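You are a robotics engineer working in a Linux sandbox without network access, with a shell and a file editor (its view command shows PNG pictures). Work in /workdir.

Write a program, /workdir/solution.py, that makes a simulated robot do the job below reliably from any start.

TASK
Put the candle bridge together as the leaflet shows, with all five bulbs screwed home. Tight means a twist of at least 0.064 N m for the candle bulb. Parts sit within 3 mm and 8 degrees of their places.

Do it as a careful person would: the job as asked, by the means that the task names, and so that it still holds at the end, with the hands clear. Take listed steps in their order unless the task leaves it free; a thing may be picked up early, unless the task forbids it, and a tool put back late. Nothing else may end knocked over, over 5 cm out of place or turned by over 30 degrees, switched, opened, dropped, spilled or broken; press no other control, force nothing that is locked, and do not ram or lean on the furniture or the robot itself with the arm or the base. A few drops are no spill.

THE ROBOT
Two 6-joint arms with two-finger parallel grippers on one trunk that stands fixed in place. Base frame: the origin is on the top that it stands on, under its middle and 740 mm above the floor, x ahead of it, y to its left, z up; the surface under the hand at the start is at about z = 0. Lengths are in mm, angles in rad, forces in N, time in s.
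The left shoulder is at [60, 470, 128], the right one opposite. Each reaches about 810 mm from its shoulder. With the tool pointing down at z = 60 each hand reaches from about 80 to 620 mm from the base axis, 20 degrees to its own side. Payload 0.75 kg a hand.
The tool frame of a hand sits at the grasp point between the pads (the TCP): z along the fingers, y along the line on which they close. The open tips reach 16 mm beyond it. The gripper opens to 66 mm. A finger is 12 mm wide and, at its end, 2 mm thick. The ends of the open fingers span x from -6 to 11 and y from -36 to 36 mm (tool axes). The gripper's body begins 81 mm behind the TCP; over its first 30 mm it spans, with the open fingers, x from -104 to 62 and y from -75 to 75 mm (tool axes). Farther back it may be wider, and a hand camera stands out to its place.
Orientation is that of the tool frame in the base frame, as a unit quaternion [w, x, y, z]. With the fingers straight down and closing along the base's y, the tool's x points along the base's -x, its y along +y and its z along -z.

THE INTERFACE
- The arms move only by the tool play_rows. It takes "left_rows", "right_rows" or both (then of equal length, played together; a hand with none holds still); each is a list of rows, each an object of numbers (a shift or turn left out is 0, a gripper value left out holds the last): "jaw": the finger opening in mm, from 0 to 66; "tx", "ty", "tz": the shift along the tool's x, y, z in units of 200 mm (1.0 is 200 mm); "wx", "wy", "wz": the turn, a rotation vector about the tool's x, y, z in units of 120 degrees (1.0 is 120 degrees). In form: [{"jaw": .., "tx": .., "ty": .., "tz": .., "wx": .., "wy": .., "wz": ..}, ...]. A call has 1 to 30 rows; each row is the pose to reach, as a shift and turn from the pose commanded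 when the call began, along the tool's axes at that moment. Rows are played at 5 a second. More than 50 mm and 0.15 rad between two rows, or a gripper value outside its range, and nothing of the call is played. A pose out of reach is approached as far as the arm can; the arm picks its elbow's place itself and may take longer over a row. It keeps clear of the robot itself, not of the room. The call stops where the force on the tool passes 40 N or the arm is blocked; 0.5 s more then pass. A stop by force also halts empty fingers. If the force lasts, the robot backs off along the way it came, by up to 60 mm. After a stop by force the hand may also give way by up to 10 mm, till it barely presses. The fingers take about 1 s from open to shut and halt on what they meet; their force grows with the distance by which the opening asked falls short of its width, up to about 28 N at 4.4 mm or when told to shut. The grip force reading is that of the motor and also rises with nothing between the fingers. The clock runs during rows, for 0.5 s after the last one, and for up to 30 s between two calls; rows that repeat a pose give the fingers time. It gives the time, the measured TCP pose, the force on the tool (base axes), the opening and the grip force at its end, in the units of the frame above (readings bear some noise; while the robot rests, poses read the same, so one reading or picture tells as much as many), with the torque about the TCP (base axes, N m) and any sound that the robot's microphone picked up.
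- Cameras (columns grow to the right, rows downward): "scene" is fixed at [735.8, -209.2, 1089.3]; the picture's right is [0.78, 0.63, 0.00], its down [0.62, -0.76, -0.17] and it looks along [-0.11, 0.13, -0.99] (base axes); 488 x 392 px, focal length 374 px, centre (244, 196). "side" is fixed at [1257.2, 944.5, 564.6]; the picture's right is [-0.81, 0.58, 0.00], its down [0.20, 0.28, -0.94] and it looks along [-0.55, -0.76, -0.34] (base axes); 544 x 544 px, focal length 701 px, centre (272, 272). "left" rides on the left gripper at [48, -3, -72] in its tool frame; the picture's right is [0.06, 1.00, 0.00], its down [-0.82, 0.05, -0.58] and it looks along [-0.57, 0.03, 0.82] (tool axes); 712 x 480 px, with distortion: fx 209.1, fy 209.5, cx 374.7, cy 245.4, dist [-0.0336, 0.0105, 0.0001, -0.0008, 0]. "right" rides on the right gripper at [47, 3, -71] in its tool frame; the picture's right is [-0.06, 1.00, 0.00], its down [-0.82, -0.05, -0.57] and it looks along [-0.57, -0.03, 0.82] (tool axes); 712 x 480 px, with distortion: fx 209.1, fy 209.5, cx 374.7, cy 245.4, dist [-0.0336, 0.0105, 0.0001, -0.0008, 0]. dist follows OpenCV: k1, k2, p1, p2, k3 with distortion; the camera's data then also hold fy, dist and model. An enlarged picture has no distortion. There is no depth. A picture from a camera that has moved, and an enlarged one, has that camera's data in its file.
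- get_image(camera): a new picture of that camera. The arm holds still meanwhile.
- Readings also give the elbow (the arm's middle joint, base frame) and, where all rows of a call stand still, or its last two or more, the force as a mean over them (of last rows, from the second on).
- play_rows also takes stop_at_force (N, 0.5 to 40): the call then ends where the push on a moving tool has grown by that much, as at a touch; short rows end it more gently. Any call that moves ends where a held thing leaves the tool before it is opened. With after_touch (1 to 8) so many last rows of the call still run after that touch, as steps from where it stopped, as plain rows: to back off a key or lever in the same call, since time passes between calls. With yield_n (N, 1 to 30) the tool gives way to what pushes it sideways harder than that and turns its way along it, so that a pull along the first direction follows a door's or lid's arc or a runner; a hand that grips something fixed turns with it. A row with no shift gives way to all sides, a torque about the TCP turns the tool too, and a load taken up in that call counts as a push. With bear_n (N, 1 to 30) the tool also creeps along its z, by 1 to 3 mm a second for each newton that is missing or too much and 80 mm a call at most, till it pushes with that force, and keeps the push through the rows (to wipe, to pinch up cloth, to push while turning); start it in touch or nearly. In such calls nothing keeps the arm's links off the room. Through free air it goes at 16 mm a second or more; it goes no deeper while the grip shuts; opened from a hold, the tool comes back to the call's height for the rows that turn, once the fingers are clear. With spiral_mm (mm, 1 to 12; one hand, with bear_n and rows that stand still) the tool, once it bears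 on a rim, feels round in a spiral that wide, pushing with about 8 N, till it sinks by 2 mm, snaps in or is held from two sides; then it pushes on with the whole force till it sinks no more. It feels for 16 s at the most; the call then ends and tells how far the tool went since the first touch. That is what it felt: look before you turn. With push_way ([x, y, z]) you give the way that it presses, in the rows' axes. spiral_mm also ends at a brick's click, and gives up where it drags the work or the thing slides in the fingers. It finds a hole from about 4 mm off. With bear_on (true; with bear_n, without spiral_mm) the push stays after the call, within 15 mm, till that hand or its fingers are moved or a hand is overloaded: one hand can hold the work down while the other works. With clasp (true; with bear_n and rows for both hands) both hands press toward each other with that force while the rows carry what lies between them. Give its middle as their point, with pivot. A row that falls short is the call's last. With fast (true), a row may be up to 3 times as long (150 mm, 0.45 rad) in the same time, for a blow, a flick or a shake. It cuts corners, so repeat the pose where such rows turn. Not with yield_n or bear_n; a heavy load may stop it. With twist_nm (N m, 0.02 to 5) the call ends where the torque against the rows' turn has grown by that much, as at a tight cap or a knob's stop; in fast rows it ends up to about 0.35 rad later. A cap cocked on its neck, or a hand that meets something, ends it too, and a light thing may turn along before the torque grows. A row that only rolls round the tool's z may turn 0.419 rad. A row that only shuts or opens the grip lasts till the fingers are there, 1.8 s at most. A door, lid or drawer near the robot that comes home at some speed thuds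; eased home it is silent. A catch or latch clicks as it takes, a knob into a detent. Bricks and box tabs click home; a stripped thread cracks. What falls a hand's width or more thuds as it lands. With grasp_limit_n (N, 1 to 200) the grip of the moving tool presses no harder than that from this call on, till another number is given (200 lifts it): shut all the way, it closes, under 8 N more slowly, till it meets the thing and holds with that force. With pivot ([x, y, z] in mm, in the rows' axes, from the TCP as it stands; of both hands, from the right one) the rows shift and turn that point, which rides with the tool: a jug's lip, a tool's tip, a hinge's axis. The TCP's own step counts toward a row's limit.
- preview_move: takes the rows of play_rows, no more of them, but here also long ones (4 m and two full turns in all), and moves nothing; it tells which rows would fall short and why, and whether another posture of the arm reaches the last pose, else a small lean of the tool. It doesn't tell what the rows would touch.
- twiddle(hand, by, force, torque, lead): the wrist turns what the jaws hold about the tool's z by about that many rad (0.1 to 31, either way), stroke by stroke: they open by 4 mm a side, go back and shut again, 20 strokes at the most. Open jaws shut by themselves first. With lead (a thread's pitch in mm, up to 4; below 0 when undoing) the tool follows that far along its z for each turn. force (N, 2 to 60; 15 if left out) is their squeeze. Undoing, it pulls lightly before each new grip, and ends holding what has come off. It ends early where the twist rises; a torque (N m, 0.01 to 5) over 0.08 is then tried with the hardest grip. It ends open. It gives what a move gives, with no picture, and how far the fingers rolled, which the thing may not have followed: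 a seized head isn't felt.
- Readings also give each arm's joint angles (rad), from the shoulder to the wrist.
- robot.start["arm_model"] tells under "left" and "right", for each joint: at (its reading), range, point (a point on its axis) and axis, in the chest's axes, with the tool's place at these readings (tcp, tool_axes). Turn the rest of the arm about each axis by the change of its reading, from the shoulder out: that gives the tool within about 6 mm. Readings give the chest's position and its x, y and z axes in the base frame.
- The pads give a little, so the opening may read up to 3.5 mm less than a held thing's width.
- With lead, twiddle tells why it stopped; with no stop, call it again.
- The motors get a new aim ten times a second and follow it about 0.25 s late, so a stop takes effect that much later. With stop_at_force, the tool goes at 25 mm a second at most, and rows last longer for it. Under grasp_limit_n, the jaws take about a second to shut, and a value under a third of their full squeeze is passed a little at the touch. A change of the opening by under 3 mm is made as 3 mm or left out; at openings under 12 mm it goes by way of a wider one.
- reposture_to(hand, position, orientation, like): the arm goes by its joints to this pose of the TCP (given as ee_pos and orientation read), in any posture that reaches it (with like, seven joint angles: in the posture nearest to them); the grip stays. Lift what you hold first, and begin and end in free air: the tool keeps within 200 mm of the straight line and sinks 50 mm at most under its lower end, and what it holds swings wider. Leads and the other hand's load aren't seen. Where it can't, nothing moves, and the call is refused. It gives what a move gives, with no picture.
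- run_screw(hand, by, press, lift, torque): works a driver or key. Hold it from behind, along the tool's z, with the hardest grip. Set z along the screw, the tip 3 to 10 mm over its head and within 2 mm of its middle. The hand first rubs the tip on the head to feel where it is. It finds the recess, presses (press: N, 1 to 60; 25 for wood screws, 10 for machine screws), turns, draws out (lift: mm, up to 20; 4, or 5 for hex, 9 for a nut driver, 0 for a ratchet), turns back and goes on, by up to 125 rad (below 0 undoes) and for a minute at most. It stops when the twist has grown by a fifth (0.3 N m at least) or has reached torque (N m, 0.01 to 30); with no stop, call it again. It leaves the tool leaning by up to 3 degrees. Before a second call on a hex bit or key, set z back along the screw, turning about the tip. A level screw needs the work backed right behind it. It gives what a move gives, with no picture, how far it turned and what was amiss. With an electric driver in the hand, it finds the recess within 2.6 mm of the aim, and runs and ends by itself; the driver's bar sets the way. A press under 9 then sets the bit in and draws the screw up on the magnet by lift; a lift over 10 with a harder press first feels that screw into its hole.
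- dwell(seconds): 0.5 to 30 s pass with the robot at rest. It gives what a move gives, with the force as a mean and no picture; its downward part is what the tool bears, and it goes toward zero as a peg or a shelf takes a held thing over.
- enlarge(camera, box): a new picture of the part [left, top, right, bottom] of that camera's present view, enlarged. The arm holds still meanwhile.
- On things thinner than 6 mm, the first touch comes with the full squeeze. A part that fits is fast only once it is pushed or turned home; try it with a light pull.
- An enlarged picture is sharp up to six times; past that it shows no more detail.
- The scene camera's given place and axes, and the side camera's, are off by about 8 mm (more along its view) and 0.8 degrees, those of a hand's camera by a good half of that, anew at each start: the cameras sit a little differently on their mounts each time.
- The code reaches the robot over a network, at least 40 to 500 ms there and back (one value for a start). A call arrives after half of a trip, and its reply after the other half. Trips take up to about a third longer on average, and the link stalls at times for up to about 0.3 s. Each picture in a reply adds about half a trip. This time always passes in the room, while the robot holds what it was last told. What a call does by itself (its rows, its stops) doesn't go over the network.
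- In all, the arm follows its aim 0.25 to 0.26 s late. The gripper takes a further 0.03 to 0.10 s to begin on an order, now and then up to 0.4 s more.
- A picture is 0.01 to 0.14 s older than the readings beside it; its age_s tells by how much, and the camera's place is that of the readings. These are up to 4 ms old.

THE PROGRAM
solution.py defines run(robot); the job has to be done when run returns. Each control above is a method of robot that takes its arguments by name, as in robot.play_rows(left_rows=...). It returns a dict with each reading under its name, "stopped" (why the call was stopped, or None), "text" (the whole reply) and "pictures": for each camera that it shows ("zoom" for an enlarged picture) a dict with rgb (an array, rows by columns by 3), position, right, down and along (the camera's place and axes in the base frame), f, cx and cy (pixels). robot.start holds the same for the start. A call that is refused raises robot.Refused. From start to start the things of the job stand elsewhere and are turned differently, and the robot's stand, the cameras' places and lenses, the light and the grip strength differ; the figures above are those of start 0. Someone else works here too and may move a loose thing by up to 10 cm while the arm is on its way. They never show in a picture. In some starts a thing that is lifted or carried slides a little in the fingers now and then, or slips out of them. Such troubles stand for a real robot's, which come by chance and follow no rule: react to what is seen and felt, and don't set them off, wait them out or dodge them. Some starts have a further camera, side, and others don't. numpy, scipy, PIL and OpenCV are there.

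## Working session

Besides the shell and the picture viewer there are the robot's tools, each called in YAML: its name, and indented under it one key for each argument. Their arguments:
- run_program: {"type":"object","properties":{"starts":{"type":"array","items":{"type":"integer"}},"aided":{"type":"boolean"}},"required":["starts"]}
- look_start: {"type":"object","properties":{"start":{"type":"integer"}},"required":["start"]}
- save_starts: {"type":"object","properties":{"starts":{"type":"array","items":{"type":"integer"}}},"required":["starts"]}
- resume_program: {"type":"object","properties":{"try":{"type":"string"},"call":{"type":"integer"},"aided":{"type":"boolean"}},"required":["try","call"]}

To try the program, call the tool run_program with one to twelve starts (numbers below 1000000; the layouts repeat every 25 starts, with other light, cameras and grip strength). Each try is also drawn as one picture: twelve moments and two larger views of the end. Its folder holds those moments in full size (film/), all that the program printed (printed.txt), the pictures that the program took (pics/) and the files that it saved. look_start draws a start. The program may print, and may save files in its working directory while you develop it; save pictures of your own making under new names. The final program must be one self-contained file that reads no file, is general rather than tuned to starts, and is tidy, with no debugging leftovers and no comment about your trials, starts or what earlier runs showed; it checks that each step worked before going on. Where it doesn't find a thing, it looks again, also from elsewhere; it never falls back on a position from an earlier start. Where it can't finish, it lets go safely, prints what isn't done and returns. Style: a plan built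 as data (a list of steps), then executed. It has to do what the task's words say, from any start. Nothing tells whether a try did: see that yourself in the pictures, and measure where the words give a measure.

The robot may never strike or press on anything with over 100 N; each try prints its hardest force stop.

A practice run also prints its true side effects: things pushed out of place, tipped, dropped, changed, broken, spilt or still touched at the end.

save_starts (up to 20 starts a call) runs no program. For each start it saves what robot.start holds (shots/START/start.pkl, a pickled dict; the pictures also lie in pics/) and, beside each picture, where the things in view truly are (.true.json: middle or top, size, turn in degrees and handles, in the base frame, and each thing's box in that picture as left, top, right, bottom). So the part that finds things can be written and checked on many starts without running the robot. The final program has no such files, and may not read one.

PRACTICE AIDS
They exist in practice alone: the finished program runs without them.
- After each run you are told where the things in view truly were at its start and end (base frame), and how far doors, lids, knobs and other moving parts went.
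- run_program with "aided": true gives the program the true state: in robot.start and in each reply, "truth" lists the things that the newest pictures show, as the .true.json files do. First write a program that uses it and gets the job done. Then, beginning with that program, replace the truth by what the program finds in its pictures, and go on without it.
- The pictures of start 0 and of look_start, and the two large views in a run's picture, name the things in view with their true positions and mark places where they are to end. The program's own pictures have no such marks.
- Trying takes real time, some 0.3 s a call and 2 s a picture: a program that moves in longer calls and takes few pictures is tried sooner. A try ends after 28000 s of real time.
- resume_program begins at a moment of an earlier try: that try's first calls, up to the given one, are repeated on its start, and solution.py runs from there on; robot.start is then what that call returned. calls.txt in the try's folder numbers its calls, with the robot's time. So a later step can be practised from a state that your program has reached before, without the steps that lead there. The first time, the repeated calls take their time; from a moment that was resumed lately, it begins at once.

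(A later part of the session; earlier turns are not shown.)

```bash
cd /workdir/src; wc -l *; cat i_job.py
```

```text
   305 a_geom.py
    66 b_models.py
   290 c_vision.py
   245 d_arm.py
   103 e_scene.py
   336 f_parts.py
   130 g_world.py
   368 h_plan.py
   549 i_job.py
    49 j_run.py
  2441 total


# ---------------------------------------------------------------- the skills

# A bulb sinks by LEAD for each radian that it is turned; TIGHT is the twist, in N m, that it is turned home with.
LEAD, TIGHT = 1.8 / (2 * np.pi), 0.08
NEAR = 35.0
# Views of the bridge from which an arm learns its errors: a place in the bridge's frame, then tilt, roll and swing.
LESSONS = (((-20, 150, 230), 10, 0, 0), ((0, 110, 230), 25, 70, 0), ((-10, 60, 240), 35, 150, 0),
           ((10, 180, 200), 20, -80, -50), ((-40, 120, 220), 35, -20, 45), ((0, 100, 220), 15, -150, 0),
           ((-20, 200, 170), 45, 0, -20))
FAR_CORNERS = ((330, 0), (620, 0), (380, -540), (620, -540), (380, 540), (620, 540))
SEARCH_PLACES = ((480, 250), (360, 150), (610, 130), (360, 340), (540, 370), (680, 280), (450, 520), (640, 500),
                 (360, 20), (580, 10), (220, 330))
# Where to try next when a part does not go in: along the camera's bearing, and across it.
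PROBES = np.array([(0, 0, 0), (0, 0, 0), (1.4, 0, 0), (-1.4, 0, 0), (0, 1.1, 0), (0, -1.1, 0)])
# How a part may have slid between the pads: how widely to seek it, and about what lean.
SLIDES = ((1, 0), (1, 0), (2, 0), (3.5, 0), (2.5, 25), (2.5, -25), (2.5, 50), (2.5, -50))


def reaching(arm, p, tilt=0, roll=0, swing=0):
    bearing = np.arctan2(p[1] - arm.shoulder[1], p[0] - arm.shoulder[0])
    return pose(tool_axes(bearing + swing * arm.outward * DEG, tilt * DEG, roll * DEG), p)


def parking(arm):
    return reaching(arm, (260, 660 * arm.outward, 290))


def apart(A, B):
    """How far apart two level poses put the ends of a long fixture."""
    return max(dist(apply(A, end)[:2], apply(B, end)[:2]) for end in ((0, 200, 0), (0, -200, 0)))


class Job:
    """Looking, carrying and screwing, with what is known so far."""

    def __init__(self, robot):
        self.robot, self.arms = robot, [Arm(robot, side) for side in ('left', 'right')]
        self.world = self.scene_pose = None
        self.parked, self.stale, self.shaken, self.reviewed = set(), True, False, False

    # ------------------------------------------------------------ moving

    def go(self, arm, T, without=()):
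        """Bring a hand to a pose along a clear way, with the other one parked."""
        for other in self.arms:
            if other is not arm:
                self.park(other)
        self.travel(arm, T, without)

    def travel(self, arm, T, without=()):
        legs = route(Room(self.world, without), arm, T)
        if not legs:
            raise Mishap(f'no clear way for the {arm.side} arm')
        self.parked.discard(arm)
        self.reviewed = False
        arm.play(np.vstack([paced(leg, step) for leg, step in zip(legs, (22, 32, 18)) if len(leg) > 1]))

    def park(self, arm):
        if arm not in self.parked:
            if self.world:
                self.travel(arm, parking(arm))
            else:
                arm.follow(arm.joints_for(parking(arm))[None])
            self.parked.add(arm)

    def hover(self, arm, tool):
        back = clear_above(Room(self.world), arm, shifted(tool, -65 * tool[:3, 2]), 3)
        self.go(arm, back if back[2, 3] < tool[2, 3] + 150 else arm.tool_at(column(arm, tool)[8]))

    def recover(self):
        """After a mishap: notice what has left a hand, and let go of anything that is not being carried."""
        for arm in self.arms:
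            if arm.held and arm.grip(0, arm.held.squeeze) < arm.held.width - 6:
                arm.held, self.stale = None, True
            if not arm.held and arm.jaw == 0:
                arm.grip(arm.opening + 10)
        self.shaken = False

    def withdraw(self):
        """Lay down what a hand holds, and take both hands away."""
        for arm in self.arms:
            if arm.held:
                arm.held.seat = arm.held.spot = None
                self.put(arm)
            self.park(arm)

    # ------------------------------------------------------------ looking

    def survey(self):
        """Find the fixtures and the loose parts with the scene camera."""
        for arm in self.arms:
            self.park(arm)
        view = scene_mosaic(self.robot, self.scene_pose)
        fixtures = find_fixtures(view, self.world is None)
        if not fixtures:
            raise Mishap('the bridge is not in sight')
        if self.world:
            self.world.adopt({name: T for name, T in fixtures.items() if apart(T, self.world.fixtures[name]) > 5})
        else:
            self.world, self.scene_pose = World(fixtures), view.T
        for name in ('rack', 'stand'):
            self.world.update(view, fixtures[name][:3, 3] - (40, 0, 0), 250, phantoms=self.world.phantoms)
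        for x, y in FAR_CORNERS:
            around = np.array([x, y, 0.0])
            if self.world.short_of() or any(dist(part.centre, around) < 150 for part in self.world.loose()):
                self.world.update(view, around, 170, phantoms=self.world.phantoms)
        self.world.review(view)
        self.stale, self.reviewed = False, True

    def search(self, kind):
        """Look about with the hands' cameras until a loose part of a kind is found."""
        for arm in self.arms if kind in STAND_HOLES else self.arms[::-1]:
            for x, y in SEARCH_PLACES:
                at = np.array([x, y * arm.outward, 10.0])
                if self.look_from_afar(arm, at):
                    self.world.update(arm.look(1.6, at), at, 120, self.in_the_way(arm))
                if self.world.loose(kind):
                    return
        self.world.phantoms.clear()

    def look_from_afar(self, arm, at, aside=0.0):
        arm.spread_fingers()
        T = viewpoint(Room(self.world), arm, at, self.world.solids('bridge', 'leaflet'), aside)
        if T is not None:
            self.go(arm, T)
        return T is not None

    @staticmethod
    def in_the_way(arm):
        held = [(arm.held.part.shape, arm.tool @ arm.held.grip)] if arm.held else []
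        return fingers(arm.tool, arm.opening) + held

    def fit_bridge(self, arm, view, about, spread):
        """The bridge's pose as one picture shows it."""
        T = self.world.fixtures['bridge']
        screens = self.in_the_way(arm) + self.world.solids('leaflet')
        parts = [part.solid for part in self.world.parts if clearance(self.world.solids('bridge')[:1], part.centre) < 160]
        for search in (True, False):
            change = T @ inverse(self.world.fixtures['bridge'])
            fit = fit_edges(view, placed(BRIDGE, T), about, spread, screens + placed(parts, change), search)
            T = fit.moved(T)
        return T, fit

    def calibrate(self, arm):
        """Learn what is amiss in an arm's readings from views of the bridge."""
        arm.forget()
        arm.spread_fingers()
        bridge = self.world.fixtures['bridge']
        for place, tilt, roll, swing in LESSONS:
            T = reaching(arm, apply(bridge, np.multiply(place, (1, arm.outward, 1))), tilt, roll, swing)
            self.go(arm, shifted(clear_above(Room(self.world), arm, shifted(T, -15 * UP)), 15 * UP))
            view = arm.look(1.6)
            if not arm.sightings:
                known = self.world.solids(*FIXTURES) + self.in_the_way(arm)
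                view.balance = arm.balance = grey_balance(view, known)
            seen, fit = self.fit_bridge(arm, view, view.eye.copy(), arm.camera_spread() * 1.5 + spread_of(0.5, 0.002))
            if fit.found > 0.55 and fit.least > 0.33 and fit.count > 250:
                arm.learn(bridge @ inverse(seen) @ view.T, fit.cov)
        arm.calibrated = len(arm.sightings) >= 5
        if not arm.calibrated:
            self.stale = True
            raise Mishap(f'the {arm.side} camera did not find the bridge')

    def find_bridge(self, arm, view, at):
        """The bridge's pose about a point of it, if it is seen; what is known of it follows if it has moved."""
        known = self.world.fixtures['bridge']
        for shift, angle in ((1.5, 0.006), (8.0, 0.03)):
            T, fit = self.fit_bridge(arm, view, at, spread_of((shift, shift, 1.0), (0.004, 0.004, angle)))
            if fit.found > 0.55 and fit.least > 0.33:
                if fit.count > 250 and apart(T, known) > 1.5:
                    self.world.adopt({'bridge': level_pose(T)})
                return T
            if fit.found > 0.6 and dist(fit.twist[:3]) < 2:
                return T
        return None

    def need_bridge(self, arm, view, at):
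        T = self.find_bridge(arm, view, at)
        arm.misses = arm.misses + 1 if T is None else 0
        if T is None:
            self.stale, arm.calibrated = arm.misses > 1, arm.misses < 6 or bool(arm.held)
            raise Mishap('the bridge is not where it was')
        return T

    @staticmethod
    def fit_part(view, shape, T, spread, screens, search=True):
        centre = apply(T, shape.centre)
        fit = fit_edges(view.around(centre, shape.radius + 12, 0.15), [(shape, T)], centre, spread, screens, search, 1.2)
        return fit.moved(T), fit

    def pinpoint(self, arm, view, part):
        """Fit a loose part to its edges; says whether they are there."""
        others = [other.solid for other in self.world.parts if other is not part and dist(other.centre, part.centre) < 90]
        screens = self.in_the_way(arm) + others + self.world.solids('bridge', 'rack', 'stand')
        spread = spread_of((1.5, 1.5, 1.2), 0.04) if part.exact else spread_of((2.5, 2.5, 2.0), 0.09)
        T, fit = self.fit_part(view, part.shape, part.T, spread, screens)
        part.exact = fit.found > 0.42
        if part.exact:
            part.T, part.doubts = T, 0
            if not part.spot:
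                part.lift_onto(self.world.terrain, view.eye)
        return part.exact

    def check_grip(self, arm, view, screens=()):
        """See how the part lies in the hand: as it did when last steady, or else slid."""
        carry, R = arm.held, np.kron(np.eye(2), arm.tool[:3, :3])
        screens, best = fingers(arm.tool, arm.opening) + list(screens), (0, None, None, 0)
        for k, (scale, lean) in enumerate(SLIDES):
            guess = arm.tool @ nudged(carry.steady_grip, np.r_[0, 0, 0, 0, lean * DEG, 0], PAD)
            spread = R @ spread_of((1.5 * scale, 0.7, 1.5 * scale), (0.02, 0.06 * scale, 0.02))
            T, fit = self.fit_part(view, carry.part.shape, guess, spread, screens, k > 0)
            grip = inverse(arm.tool) @ T
            slide = dist(apply(grip @ inverse(carry.steady_grip), PAD), PAD)
            slide += 20 * angle_between(grip[:3, 2], carry.steady_grip[:3, 2])
            worth = fit.count * dist(fit.about + fit.twist[:3], view.eye) * (fit.found - 0.3) / (1 + slide / 50)
            best = max(best, (worth, grip, slide, fit.found), key=lambda entry: entry[0])
            if k and best[3] > 0.7:
                break
        _, grip, slide, found = best
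        if found > 0.42:
            carry.grip, carry.steady_grip = grip, grip if slide > 3.5 else carry.steady_grip
        return found > 0.42

    def check_seats(self, arm, part):
        """Look at a part on the bridge, and compare it and all others in plain sight with their places."""
        view = arm.look(1.8, part.centre)
        bridge = self.find_bridge(arm, view, part.centre)
        for seen in self.world.aboard() if bridge is not None else ():
            others = [other.solid for other in self.world.parts if other is not seen]
            change = bridge @ inverse(self.world.fixtures['bridge'])
            due, screens = change @ seen.T, self.in_the_way(arm) + others + placed(BRIDGE, bridge)
            T, fit = self.fit_part(view, seen.shape, due, spread_of((0.8, 0.8, 1.2), 0.025), screens)
            if fit.count >= (25 if seen is part else 40):
                seen.checked = fit.found > 0.45 and dist(T[:3, 3], due[:3, 3]) < 2.8 and angle_between(T[:3, 2], UP) < 7 * DEG
                seen.doubts = 0 if seen.checked else seen.doubts + 1
                if not seen.seated and fit.found > 0.45:
                    seen.T, seen.exact, seen.doubts = inverse(change) @ T, True, 0

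    def inspect(self, kind):
        """Look from up to four sides at each seated part of a kind that is in doubt; one that is amiss is sought anew."""
        for aside, part in itertools.product((0.0, 1.6, -1.6, 3.1), self.world.seated(kind)):
            at = part.centre + (0.6 * part.shape.r + 5) * directions(np.pi / 2, np.pi + aside)
            arm = self.arms[int(part.centre[1] < 0)]
            if not part.checked and self.look_from_afar(arm, at, aside):
                self.check_seats(arm, part)
        for part in self.world.seated(kind):
            if not part.checked and part.doubts >= 2:
                if self.world.is_covered(part):
                    print(f'A {kind} does not seem to sit well, and other parts are on top of it.')
                else:
                    self.world.drop(part)
                    self.stale = True
            part.checked = True

    # ------------------------------------------------------------ carrying

    def follow_part(self, carry, part):
        """Move a planned grip along with a part that was seen anew; says whether it still serves."""
        planned, T = carry.tool @ carry.grip, part.T
        if part.kind == 'sleeve' and T[:3, 2] @ planned[:3, 2] < 0:
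            T = T @ pose(rot_y(np.pi), (0, 0, part.shape.top))
        if dist(T[:3, 3], planned[:3, 3]) > 12 or angle_between(T[:3, 2], planned[:3, 2]) > 10 * DEG:
            return False
        tools = np.array([nudged(carried_along(carry.tool, planned, T), np.r_[0, 0, 0, T[:3, 2] * a], T[:3, 3])
                          for a in np.array([0, 2, -2, 4, -4, 8, -8]) * DEG])
        cost, jaws = judge(Room(self.world, [part]), carry.arm, tools, carry.width, 12.0)
        k = np.argmin(cost + 0.01 * np.arange(len(tools)))
        carry.part, carry.tool, carry.jaw = part, tools[k], jaws[k]
        return cost[k] < np.inf

    def find_again(self, arm, part):
        """The part that a hovering hand sees where one was thought to be."""
        view, was = arm.look(2, part.centre), part.centre
        if part.spot:
            self.find_bridge(arm, view, was)
        if (part.exact or part.spot) and self.pinpoint(arm, view, part):
            return part
        if part.spot:
            self.world.drop(part)
        seen = [other for other in self.world.update(view, was, 70, self.in_the_way(arm))
                if other.kind == part.kind and dist(other.centre, was) < 25]
        found = min(seen, key=lambda other: dist(other.centre, was), default=part)
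        if seen:
            self.world.drop(part)
        if found in self.world.parts and (self.pinpoint(arm, view, found) or not found.doubts):
            return found
        self.world.drop(part)
        if part.kind in self.world.short_of():
            self.world.phantoms.append(part)
            self.stale = True
        raise Mishap(f'a {part.kind} is not where it was')

    def take(self, carry):
        """Look at a part from afar and from near, grip it and lift it; leaves it be if it lies otherwise than planned."""
        arm = carry.arm
        arm.spread_fingers()
        self.hover(arm, carry.tool)
        part = self.find_again(arm, carry.part)
        part.failures += 0.3
        if not self.follow_part(carry, part):
            return
        arm.jaw = float(carry.jaw)
        self.go(arm, arm.tool_at(column(arm, carry.tool)[4]))
        if not (self.pinpoint(arm, arm.look(3, part.centre), part) and self.follow_part(carry, part)):
            part.failures += 0.7
            return
        arm.jaw, start, goal = float(carry.jaw), raised(carry.tool, 22), apply(carry.tool, PAD)
        part.failures, part.exact = part.failures + 2, False
        try:
            arm.slide(start, 8)
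            if arm.ease(PAD, goal, unit(goal - apply(start, PAD)), 5, 8, 1.2) > 3.5:
                raise Mishap(f'the fingers do not get round a {part.kind}')
            if not -5 < arm.grip(0, carry.squeeze) - carry.width < 1.5:
                raise Mishap(f'the grip on a {part.kind} reads {arm.opening} mm')
        except Mishap:
            self.world.snags.append(carry.tool)
            self.stale = True
            raise
        carry.grip = carry.steady_grip = centred(inverse(arm.tool) @ carry.tool @ carry.grip)
        arm.held = carry
        self.world.drop(part)
        arm.follow(column(arm, arm.tool)[1:4], 9)
        self.check_grip(arm, arm.look(2.5, apply(arm.tool @ carry.grip, part.shape.centre)))
        carry.steady_grip = carry.grip

    def put(self, arm):
        """Bring the held part to its spot, or to the best one that its true grip allows."""
        carry = arm.held
        carry.failures += 1
        if carry.failures > 3:
            carry.seat = carry.spot = None
        planner = Planner(self.world, self.arms, carry.part.kind, carry.seat)
        spot, tool, jaw = planner.leave(carry) or self.any_rest(arm)
        if not spot.fixture:
            self.set_down(arm, spot, tool, jaw)
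        elif self.insert(arm, spot, tool, jaw, planner.room):
            part = self.let_go(arm, jaw, spot.pose(self.world, spot.at_rest))
            part.spot, part.seated = spot, spot is carry.seat
            arm.follow(column(arm, arm.tool)[1:6], 14)
            self.check_seats(arm, part)

    def any_rest(self, arm):
        """A pose in which the hand can let go of its part just over the table, however the part lies in it."""
        room, carry = Room(self.world), arm.held
        spot = min(table_spots(self.world, room, carry.part.kind, True), key=lambda spot: dist(spot.mouth, arm.shoulder))
        tool = reaching(arm, spot.mouth * (1, 1, 0))
        tool[2, 3] = max(18, 1 - apply(tool @ carry.grip, carry.part.shape.corners)[:, 2].min())
        T = tool @ carry.grip
        return Spot(carry.part.kind, None, T[:3, 3], axis=T[:3, 2]), tool, min(carry.width + 20, WIDE_OPEN)

    def let_go(self, arm, jaw, T):
        part, arm.held = Part(arm.held.part.kind, T), None
        self.world.add(part)
        arm.grip(jaw)
        return part

    def set_down(self, arm, spot, tool, jaw):
        """Lower the held part onto the table and let go."""
        carry, T = arm.held, spot.pose(self.world, 0)
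        self.go(arm, shifted(tool, 25 * UP))
        self.check_grip(arm, arm.look(2.5, apply(arm.tool @ carry.grip, carry.part.shape.centre)))
        tool = carried_along(tool, tool @ carry.grip, T)
        tool[2, 3] += max(0, 2 - Room.points(arm, arm.joints_for(tool)[None], jaw)[0, :, 2].min())
        arm.slide(shifted(tool, 10 * UP), 6)
        arm.ease(PAD, apply(tool, PAD) - 1.5 * UP, -UP, 3, 0, 3)
        self.let_go(arm, jaw, T)
        arm.follow(column(arm, arm.tool)[1:4], 9)

    def insert(self, arm, spot, tool, jaw, room):
        """Line the held part up over a hole or post, feel it in and lower it; gives up if its grip no longer serves."""
        carry, kind = arm.held, spot.kind
        mouth = spot.pose(self.world, 0)[:3, 3]

        def look():
            view = arm.look(1.8, (mouth + apply(arm.tool, PAD)) / 2)
            if not self.check_grip(arm, view, self.world.solids('bridge')):
                raise Mishap(f'the {kind} is not seen in the hand')
            return view

        def at_depth(depth):
            return carried_along(tool, tool @ carry.grip, pose(p=mouth - depth * UP))

        def depth_now():
            return mouth[2] - (arm.tool @ carry.grip)[2, 3]

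        def deepest():
            depths = np.linspace(spot.let_go, spot.at_rest + (1 if kind in STAND_HOLES else -4), 10)
            way = arm.joints_for(np.array([at_depth(depth) for depth in depths]))
            roomy = (room.cost(arm, way, jaw) < 0.5) & within_limits(way)
            return depths[max(np.argmin(np.r_[roomy, False]) - 1, 0)]

        self.hover(arm, at_depth(-ABOVE))
        bridge = self.find_bridge(arm, look(), mouth)
        mouth = apply(self.need_bridge(arm, arm.look(1.2, mouth), mouth) if bridge is None else bridge, spot.mouth)
        self.go(arm, at_depth(-ABOVE - 2))
        for probe in PROBES * np.sqrt(carry.failures):
            mouth = apply(self.need_bridge(arm, look(), mouth), spot.mouth)
            mouth += rot_z(np.arctan2(*(mouth - arm.camera[:3, 3])[1::-1])) @ probe
            if judge(room, arm, at_depth(min(spot.let_go, 7))[None], carry.width - 4, 10.0)[0][0] == np.inf:
                return False
            arm.slide(at_depth(-9), 4)
            arm.ease(carry.grip[:3, 3], mouth - 5 * UP, -UP, 2, 5)
            look()
            if depth_now() > 2.2:
                height, depth = apply(inverse(carry.grip), PAD)[2], deepest()
                if kind != 'bulb':
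                    arm.ease(apply(carry.grip, height * UP), mouth + (height - depth) * UP, -UP, 2 + depth / 8, 0, 1.5)
                if depth_now() > spot.enough:
                    return True
            arm.slide(shifted(arm.tool, (depth_now() + 8) * UP), 8)
            arm.slide(at_depth(-ABOVE - 10), 8)
            arm.slide(at_depth(-ABOVE - 2), 8)
        raise Mishap(f'the {kind} does not go in')

    def plan_carry(self, seat):
        """The next carry towards filling a seat: of a part for it, or of one that is in the way."""
        world, parts = self.world, self.world.loose(seat.kind)
        carry = Planner(world, self.arms, seat.kind, seat).first_carry(parts) if world.is_free(seat) else None
        if carry:
            carry.seat = seat
            return carry
        marks = [part.centre for part in parts] + [seat.pose(world, 0)[:3, 3]]
        gaps = {other: min(dist(other.centre, mark) or np.inf for mark in marks) for other in world.loose()}
        for other in sorted(gaps, key=gaps.get)[:4]:
            if not carry and gaps[other] < 120 and Planner(world, self.arms, seat.kind, seat, [other]).first_carry(parts):
                carry = Planner(world, self.arms, other.kind).first_carry([other])
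        return carry

    def fill(self, seat):
        """One move towards filling a seat."""
        for arm in self.arms:
            if arm.held:
                return self.put(arm)
        if not self.world.loose(seat.kind):
            self.survey()
        if not self.world.loose(seat.kind):
            self.search(seat.kind)
        carry = self.plan_carry(seat)
        if not carry:
            for part in self.world.loose(seat.kind):
                self.look_closer(part)
            raise Mishap(f'no {seat.kind} can be taken')
        return self.take(carry)

    def look_closer(self, part):
        arm, was = self.arms[int(part.centre[1] < 0)], part.centre
        part.failures += 1
        if self.look_from_afar(arm, was + 8 * UP, part.failures * 1.3):
            view = arm.look(2, was)
            for found in self.world.update(view, was, 70, self.in_the_way(arm)):
                self.pinpoint(arm, view, found)

    # ------------------------------------------------------------ screwing

    def bulb_depth(self, arm, bulb):
        """The mouth of a bulb's socket, and how deep the bulb is in it."""
        view = arm.look(1.8, bulb.T[:3, 3])
        bridge = self.need_bridge(arm, view, bulb.T[:3, 3])
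        mouth = apply(bridge, bulb.spot.mouth)
        T = bridge @ inverse(self.world.fixtures['bridge']) @ bulb.T
        T, fit = self.fit_part(view, bulb.shape, T, spread_of((0.3, 0.3, 1.5), 0.02),
                               self.in_the_way(arm) + placed(BRIDGE, bridge))
        bulb.doubts = bulb.doubts + 1 if fit.found < 0.35 else 0
        if bulb.doubts:
            bulb.checked = False
            raise Mishap('a bulb is not seen in its socket')
        depth = mouth[2] - T[2, 3]
        bulb.T = bulb.spot.pose(self.world, depth)
        return mouth, depth

    def screw(self, seat):
        """Turn a bulb clockwise, stroke by stroke, until it is seen to be down and twice resists, or the pads slip on it."""
        bulb = self.world.in_seat(seat)
        if bulb.doubts and not bulb.checked:
            return self.inspect('bulb')
        stroke = longest_stroke(Room(self.world, [bulb]), self.arms, seat.pose(self.world, BULB_HOME))
        if not stroke:
            raise Mishap('no hand can turn the bulb')
        arm, grip, start, arc = stroke
        start += np.arctan2(self.world.fixtures['bridge'][1, 0], self.world.fixtures['bridge'][0, 0])

        def tools(turns, depths):
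            return pose(rot_z(start - turns), mouth - np.multiply.outer(depths, UP)) @ inverse(grip)

        mouth, arm.jaw = seat.pose(self.world, 0)[:3, 3], SCREW_JAW
        self.go(arm, raised(tools(0.0, 0.0), NEAR))
        mouth, depth = self.bulb_depth(arm, bulb)
        turned, history, stalled, stalls = 0.0, [], False, 0
        while turned < 50 and len(history) < 40:
            arm.settle(tools(0.0, depth), (1.5, 1.5, 2), PAD, 2)
            mouth, depth = self.bulb_depth(arm, bulb)
            history.append((turned, depth))
            if depth > BULB_HOME - 1.2:
                stalls += stalled
                if stalls >= 2 or any(turned - then > 8 and depth - was < 0.6 for then, was in history):
                    bulb.tight = bulb.checked = True
                    break
            turns = np.linspace(0, min(arc, max(BULB_HOME - depth, 0) / LEAD + 2.9), 60)
            depths = np.minimum(depth + turns * LEAD, max(depth, BULB_HOME))
            arm.settle(tools(0.0, depth), (0.7, 0.7, 1.2), grip[:3, 3], 4)
            k, stalled = self.stroke(arm, arm.joints_for(tools(turns, depths + 0.7)))
            turned, depth = turned + turns[k], depths[k]
            arm.follow(arm.joints_for(tools(turns[k::-1], np.full(k + 1, depth))))
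        arm.follow(column(arm, arm.tool)[1:6], 14)
        if not bulb.tight:
            raise Mishap('the bulb does not go home')
        return self.check_seats(arm, bulb)

    @staticmethod
    def stroke(arm, path):
        """Grip a bulb, turn it along a joint path and let go; gives the point reached and whether the twist rose."""
        if abs(arm.grip(0, SCREW_SQUEEZE) - 16.5) > 3:
            raise Mishap('the fingers missed the bulb')
        try:
            arm.play(paced(path), touching=True, twist_nm=TIGHT)
            stalled = False
        except Stopped:
            stalled = True
        arm.grip(SCREW_JAW)
        return int(np.abs(path - arm.q).sum(1).argmin()), stalled

    # ------------------------------------------------------------ what is done

    def is_steady(self):
        return not self.shaken

    def is_surveyed(self):
        return not self.stale

    @staticmethod
    def is_calibrated(arm):
        return arm.calibrated

    def is_filled(self, seat):
        return bool(self.world and self.world.in_seat(seat))

    def is_tight(self, seat):
        return self.is_filled(seat) and self.world.in_seat(seat).tight

    def is_inspected(self, kind):
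        return all(self.is_filled(seat) and self.world.in_seat(seat).checked for seat in SEATS[kind])

    def is_reviewed(self):
        return self.reviewed

    def is_withdrawn(self):
        return all(arm in self.parked and not arm.held for arm in self.arms)
```

```bash
cd /workdir/src; cat g_world.py j_run.py; cat ../dev/xlog.py ../dev/build.py ed.py ../dev/ed.py 2>/dev/null
```

```text
# ---------------------------------------------------------------- what is known of the workplace

COUNTS = {'tree': 4, 'cup': 5, 'sleeve': 5, 'bulb': 5}
POST_MOUTHS = [foot + POST_HEIGHT * UP for foot in POST_FEET]
# How far below the mouth of its place a part's foot is: at the least and as a rule when it is let go, and at rest.
DEPTHS = {'tree': (4.5, 9.0, 12.0), 'cup': (6.0, 22.0, POST_HEIGHT + 0.7), 'sleeve': (10.0, 35.0, POST_HEIGHT - 1.7),
          'bulb': (2.3, 4.2, 4.2)}
STAND_DEPTHS = {'tree': 12.0, 'bulb': 10.3}
BULB_HOME = 9.7


class Spot:
    """A place for a part: a hole or post of a fixture with the depths below its mouth, or a patch of the table."""

    def __init__(self, kind, fixture, mouth, depths=(0.0, 0.0, 0.0), axis=UP, risk=0.0):
        self.kind, self.fixture, self.mouth, self.axis = kind, fixture, np.array(mouth, float), axis
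        (self.enough, self.let_go, self.at_rest), self.risk = depths, risk

    def pose(self, world, depth):
        own = axis_pose(self.mouth - depth * UP, self.axis)
        return world.fixtures[self.fixture] @ own if self.fixture else own


SEATS = {kind: [Spot(kind, 'bridge', mouth, DEPTHS[kind], risk=1.0)
                for mouth in (TREE_HOLES if kind == 'tree' else POST_MOUTHS)] for kind in SHAPES}
STAND_SPOTS = [Spot(kind, 'stand', mouth, (depth,) * 3) for kind, depth in STAND_DEPTHS.items() for mouth in STAND_HOLES[kind]]
SOCKET_SPOTS = [Spot('tree', 'bridge', mouth, (7.0, 9.0, 11.0), risk=0.7) for mouth in POST_MOUTHS[1:4]]


class World:
    """The poses of the fixtures and the parts; phantoms were not there on a closer look, snags are grips that failed."""

    def __init__(self, fixtures):
        self.fixtures, self.parts, self.phantoms, self.snags = fixtures, [], [], []
        self.terrain = Terrain(fixtures)

    def solids(self, *names):
        return [solid for name in names for solid in placed(FIXTURES[name], self.fixtures[name])]

    def screens(self):
        return [(LEAFLET_SPACE, self.fixtures['leaflet']), (BEYOND_TABLE, self.fixtures['edge'])]

    def loose(self, kind=None):
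        return [part for part in self.parts if not part.seated and kind in (None, part.kind)]

    def seated(self, kind=None):
        return [part for part in self.parts if part.seated and kind in (None, part.kind)]

    def aboard(self):
        return [part for part in self.parts if part.spot]

    def in_seat(self, seat):
        return next((part for part in self.seated() if part.spot is seat), None)

    def short_of(self):
        return [kind for kind, count in COUNTS.items() if len(self.trusted(kind)) < count]

    def trusted(self, kind):
        return [part for part in self.parts if part.kind == kind and (part.seated or not part.doubts)]

    def is_covered(self, part):
        return any(other.spot.mouth[1] == part.spot.mouth[1] and other.centre[2] > part.centre[2] for other in self.seated())

    def adopt(self, fixtures):
        """Take in new poses of fixtures; the parts on the bridge ride with it."""
        back = inverse(self.fixtures['bridge'])
        self.fixtures.update(fixtures)
        for part in self.aboard():
            part.T = self.fixtures['bridge'] @ back @ part.T
        self.terrain = Terrain(self.fixtures)

    def is_free(self, spot):
        T = spot.pose(self, spot.at_rest)
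        centre, r = apply(T, SHAPES[spot.kind].centre), SHAPES[spot.kind].r
        others = self.parts if spot.kind == 'tree' else self.loose()
        return not self.in_seat(spot) and clearance([part.solid for part in others], centre) > r + 1

    def evidence(self, view, around, radius, screens=()):
        return Evidence(view.around(around, radius + 45, 0.8), self.terrain, self.solids('bridge', 'rack', 'stand'),
                        self.screens() + list(screens))

    def update(self, view, around, radius, screens=(), phantoms=()):
        """Find anew the parts that a view shows about a point; one that should be there and is not found is doubted."""
        def inside(part):
            return not part.spot and dist(part.centre[:2], around[:2]) < radius

        def rivals(part):
            return [old for old in self.loose() if old.kind == part.kind and dist(old.centre, part.centre) < 1.6 * old.shape.r
                    or old in shown and clearance([part.solid], old.centre) < old.shape.r - 1]

        evidence = self.evidence(view, around, radius, screens)
        shown = [part for part in self.parts
                 if inside(part) and evidence.shows(part, [other for other in self.parts if other is not part])]
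        evidence.explain([part for part in self.parts if part not in shown])
        likely = [Part(spot.kind, spot.pose(self, spot.at_rest), 4.0) for spot in STAND_SPOTS]
        likely += [Part(part.kind, part.T, 0.5) for part in shown]
        found = [part for part in evidence.find(around, radius, filter(inside, likely))
                 if not any(other.kind == part.kind and dist(other.centre, part.centre) < 12 for other in phantoms)
                 and not any(old.share > 2 * part.share and not old.doubts for old in rivals(part))]
        for part in shown:
            part.doubts += 1
        for part in found:
            for old in rivals(part):
                part.failures = max(part.failures, old.failures)
                self.drop(old)
        self.parts = [part for part in self.parts if part.spot or part.doubts < 3] + found
        for kind, count in COUNTS.items():
            ranked = sorted(self.trusted(kind), key=lambda part: 9 * bool(part.spot) + part.share + 0.1 * (part in found))
            for part in ranked[:-count]:
                self.drop(part)
        return [part for part in found if part in self.parts]

    def review(self, view):
        """With a view of the whole table: forget doubted parts that are not needed, and doubt seated ones that are not seen."""
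        self.parts = [part for part in self.parts if part in self.trusted(part.kind) or part.kind in self.short_of()]
        evidence = self.evidence(view, self.fixtures['bridge'][:3, 3], 215) if self.seated() else None
        for part in self.seated():
            score, most = evidence.rate(evidence.best_near(part))
            part.checked &= score > -0.1 * (most + 3)

    def add(self, part):
        self.parts.append(part)
        self.phantoms = [other for other in self.phantoms if dist(other.centre, part.centre) > 30]

    def drop(self, part):
        """Forget a part that is not where it was thought to be."""
        if part in self.parts:
            self.parts.remove(part)


# ---------------------------------------------------------------- the plan

# The leaflet's order of the kinds; within a kind, the places that are hardest to reach come first.
ORDER = {'tree': (1, 2, 0, 3), 'cup': (4, 3, 2, 1, 0), 'sleeve': (4, 3, 2, 1, 0), 'bulb': (0, 1, 2, 3, 4)}
Step = namedtuple('Step', 'words action is_done subject tries')


def make_plan(job):
    plan = [Step('get over a mishap', job.recover, job.is_steady, (), 100),
            Step('find the bridge and the parts', job.survey, job.is_surveyed, (), 40)]
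    plan += [Step(f'line the {arm.side} arm up with the bridge', job.calibrate, job.is_calibrated, (arm,), 6)
             for arm in job.arms]
    for kind, places in ORDER.items():
        for place in places:
            seat = SEATS[kind][place]
            plan.append(Step(f'put a {kind} in place {place + 1}', job.fill, job.is_filled, (seat,), 30))
            if kind == 'bulb':
                plan.append(Step(f'screw bulb {place + 1} home', job.screw, job.is_tight, (seat,), 6))
        plan.append(Step(f'check the {kind}s', job.inspect, job.is_inspected, (kind,), 20))
    return plan + [Step('take the hands away', job.withdraw, job.is_withdrawn, (), 10),
                   Step('look the finished bridge over', job.survey, job.is_reviewed, (), 4)]


def unfinished(plan):
    return [step for step in plan if not step.is_done(*step.subject)]


def execute(job, plan):
    """Work on the first step that is not done, until all are done or one has had all its tries."""
    tried = Counter()
    while (left := unfinished(plan)) and tried[left[0]] < left[0].tries:
        step = left[0]
        tried[step] += 1
        try:
            step.action(*step.subject)
        except (Mishap, job.robot.Refused, ArithmeticError, LookupError, ValueError, cv2.error) as mishap:
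            print(f'Trouble while trying to {step.words}: {mishap}')
            job.shaken = True


def run(robot):
    job = Job(robot)
    plan = make_plan(job)
    execute(job, plan)
    execute(job, [step for step in plan if step.action in (job.recover, job.withdraw)])
    for step in unfinished(plan):
        print('Not done:', step.words)
import pickle, time, traceback, sys, types
np.set_printoptions(precision=1,suppress=True,linewidth=200)
_F=open('log.txt','w');_S=dict(n=0,t=0,pic=None,last=None);_V=[];_real_print=print
def log(*a): _real_print('%4d %4d'%(_S['n'],_S['t']),*a,file=_F,flush=True)
class Abort(BaseException): pass
MAXT,MAXM=3100,10
def print(*a):
    if _S.get('eg'): log('    ease cut',' '.join(_S['E']));_S['eg']=None
    if sys.exc_info()[0] and not issubclass(sys.exc_info()[0],Mishap): log(traceback.format_exc())
    _S['m']=_S.get('m',0)+1;log('PRINT',*a);_real_print('%d'%_S['n'],*[str(x).replace('Trouble while trying to','!')[:130] for x in a])
class Spy:
    def __init__(s,r): s.r=r;s.start=r.start;s.Refused=r.Refused
    def __getattr__(s,name):
        def f(**k):
            if _S['t']>MAXT or _S.get('m',0)>MAXM: raise Abort()
            out=getattr(s.r,name)(**k);_S['n']+=1;_S['t']=out.get('t',_S['t']);_S['last']=out;name=='play_rows' and _S.update(rep=out)
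            if out.get('pictures'): _S['pic']=_S['n']
            x=[l for l in out['text'].split('\n') if any(w in l.lower() for w in('sound','hear','short'))] if name=='play_rows' else 0
            if x or out.get('stopped'): log('REPLY',str(out.get('stopped'))[:110],x)
            return out
        return f
def wrap(cls,name,after=None,before=None):
    old=getattr(cls,name)
    def f(*a,**k):
        if before: before(*a,**k)
        out=old(*a,**k)
        if after: after(out,*a,**k)
        return out
    setattr(cls,name,f)
def keepv(tag,view,**k): _V.append(dict(tag=tag,n=_S['pic'],f=view.f,middle=view.middle,T=view.T.copy(),balance=view.balance,**k))
def tw(A,B,p=(0,0,0)): return np.r_[apply(B,p)-apply(A,p)],round(angle_between(A[:3,2],B[:3,2])/DEG,1)
def gname(G,tool):
    if abs(G[1,2])>.7: return 'ends'
    return 'h%d/%d%s'%(apply(inverse(G),PAD)[2]+.5,round(np.degrees(np.arctan2(-G[0,2],-G[2,2]))),'r%d'%np.degrees(np.arcsin(tool[2,1])) if abs(tool[2,1])>.05 else '')
def sname(s): return '%s%s'%(s.fixture or 'table',np.int_(s.mouth[:2]))
def _fb(out,job,arm,view,about,spread):
    T,f=out;W=job.world.fixtures['bridge'];l=apply(inverse(W),about);log('    bridge n%d f%.2f l%.2f'%(f.count,f.found,f.least),apply(T,l)-about,twist_between(W,T)[3:]/DEG);keepv('bridge',view,pose=T,tool=arm.tool,opening=arm.opening)
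wrap(Job,'fit_bridge',_fb)
def _fp(out,job,view,shape,T,spread,screens):
    kind=[k for k in SHAPES if SHAPES[k] is shape][0];T2,f=out;who=sys._getframe(2).f_code.co_name
    log('    %s %s n%d f%.2f l%.2f'%(who,kind,f.count,f.found,f.least),*tw(T,T2,shape.centre),*((apply(T2,shape.centre),'tilt%d'%(angle_between(T2[:3,2],UP)/DEG)) if who=='pinpoint' else ()));keepv(who,view,kind=kind,pose=T2,prior=T)
wrap(Job,'fit_part',_fp)
wrap(Job,'take',before=lambda job,c:log('TAKE',c.arm.side,c.part.kind,c.part.centre,'tilt%d'%(angle_between(c.part.axis,UP)/DEG),gname(c.grip,c.tool),'jaw%d'%c.jaw,'>',sname(c.spot),'%.1f'%c.cost,'cpu%d'%time.process_time()))
wrap(Job,'insert',before=lambda job,arm,spot,tool,jaw,room:log('INSERT',spot.kind,sname(spot),gname(arm.held.grip,tool),'jaw%d'%jaw,'q',arm.joints_for(tool)))
wrap(Job,'set_down',before=lambda job,arm,spot,tool,jaw:log('SETDOWN',spot.kind,sname(spot),gname(arm.held.grip,tool)))
wrap(Job,'let_go',before=lambda job,arm,jaw,T:log('  let go, foot off rest',(arm.tool@arm.held.grip)[:3,3]-T[:3,3],'F',_S['rep'][arm.side+'_force']))
wrap(Job,'screw',before=lambda job,seat:log('SCREW',sname(seat)))
wrap(Job,'inspect',before=lambda job,k:log('INSPECT',k))
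wrap(Job,'search',before=lambda job,k:print('SEARCH',k))
wrap(Job,'bulb_depth',lambda out,job,arm,b:log('  depth %.2f'%out[1],out[0]))
wrap(Job,'follow_part',lambda out,*a:out or log('  follow_part failed'))
wrap(Job,'calibrate',lambda out,job,a:log('CAL',a.side,a.amiss*AMISS*([1000]*6+[1]*3+[1000]*3+[1]*3+[1000]*2),a.balance*100))
def _sv(out,job):
    log('SURVEY',{k:(T[:2,3].round().tolist(),round(float(np.degrees(np.arctan2(T[1,0],T[0,0]))),1)) for k,T in job.world.fixtures.items()},[len(job.world.loose(k)) for k in COUNTS])
    for p in job.world.loose(): log('    ',p.kind,p.centre.round(),'tilt%d'%(angle_between(p.axis,UP)/DEG),'%.2f'%p.share)
wrap(Job,'survey',_sv)
wrap(World,'update',lambda out,w,view,around,radius,*a,**k:radius>160 or (log('    update',[(p.kind,np.int_(p.centre).tolist(),int(angle_between(p.axis,UP)/DEG),round(float(p.share),2)) for p in out]),keepv('update',view,parts=[(p.kind,p.T) for p in w.parts])))
wrap(Arm,'settle',lambda out,arm,T,tol=0,*a:log('    settle',out,'calls',_S['n']-_S['n0']),lambda *a:_S.update(n0=_S['n']))
wrap(Arm,'grip',lambda out,arm,jaw,*a:log('  grip',round(float(jaw)),out,'Tq',_S['rep'][arm.side+'_torque'],'F',_S['rep'][arm.side+'_force']),lambda arm,jaw,*a:jaw and arm.jaw==0 and not arm.held and log('  before opening Tq',_S['rep'][arm.side+'_torque'],'F',_S['rep'][arm.side+'_force']))
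def _e0(arm,point,goal,way,step,gate,*a): _S.update(E=[],eg=(point,goal,way))
def _e1(arm,by):
    if 'eg' in _S and _S['eg']:
        point,goal,way=_S['eg'];d=goal-apply(arm.tool,point);_S['E'].append('%.1f/%.1f/%d/%d'%(d@way,dist(d-way*(d@way)),-arm.force@way,dist(arm.force-way*(arm.force@way))))
def _e2(out,arm,point,goal,way,*a):
    log('    ease',' '.join(_S['E']),'miss',apply(arm.tool,point)-goal,'F',_S['rep'][arm.side+'_force']);_S['eg']=None
wrap(Arm,'ease',_e2,_e0);wrap(Arm,'send',lambda out,arm,by,**k:_e1(arm,by))
wrap(Job,'check_seats',lambda out,job,arm,part:log('  seats',part.checked,[(p.kind,int(p.spot.mouth[1]),p.doubts) for p in job.world.aboard() if p.doubts]))
_st=Job.stroke
def _stroke(arm,path):
    k,stalled=_st(arm,path);T=arm.tool_at(path);tot=sum(dist(x[3:]) for x in twist_between(T[:-1],T[1:]))
    log('  turned %.2f of %.2f'%(tot*k/(len(path)-1),tot),stalled,'off',apply(arm.tool,PAD)-apply(T[k],PAD));return k,stalled
Job.stroke=staticmethod(_stroke)
_ls=longest_stroke
def longest_stroke(*a):
    o=_ls(*a);o and log('  stroke',o[0].side,gname(o[1],np.eye(4)),'from %d arc %d'%(o[2]/DEG,o[3]/DEG));return o
wrap(Job,'__init__',lambda out,job,robot:_S.update(job=job))
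_run=run
def run(robot):
    try: _run(Spy(robot))
    except BaseException: print(traceback.format_exc().split('\n')[-2]);log(traceback.format_exc())
    finally:
        pickle.dump(_V,open('views.pkl','wb'));w=_S['job'].world
        if w: print('END cpu%d'%time.process_time(),'seated',[sum(p.kind==k for p in w.seated()) for k in COUNTS],'checked',sum(p.checked for p in w.seated()),'tight',sum(p.tight for p in w.seated()))
import sys,glob,os
"""build.py [experiment.py] -> solution.py"""
files=sorted(glob.glob('/workdir/src/*.py'))
s=''.join(open(f).read() for f in files)
for f in sys.argv[1:]: s+='\n\n'+open(f).read()
compile(s,'solution.py','exec')
open('/workdir/solution.py','w').write(s);print(len(s.splitlines()),'lines')
def sub(path, old, new, count=1):
    s=open(path).read()
    assert old in s, (path, old)
    open(path,'w').write(s.replace(old,new,count))
def between(path,a,b,new):
    s=open(path).read();i=s.index(a);j=s.index(b,i) if b else len(s)
    open(path,'w').write(s[:i]+new+s[j:])
```

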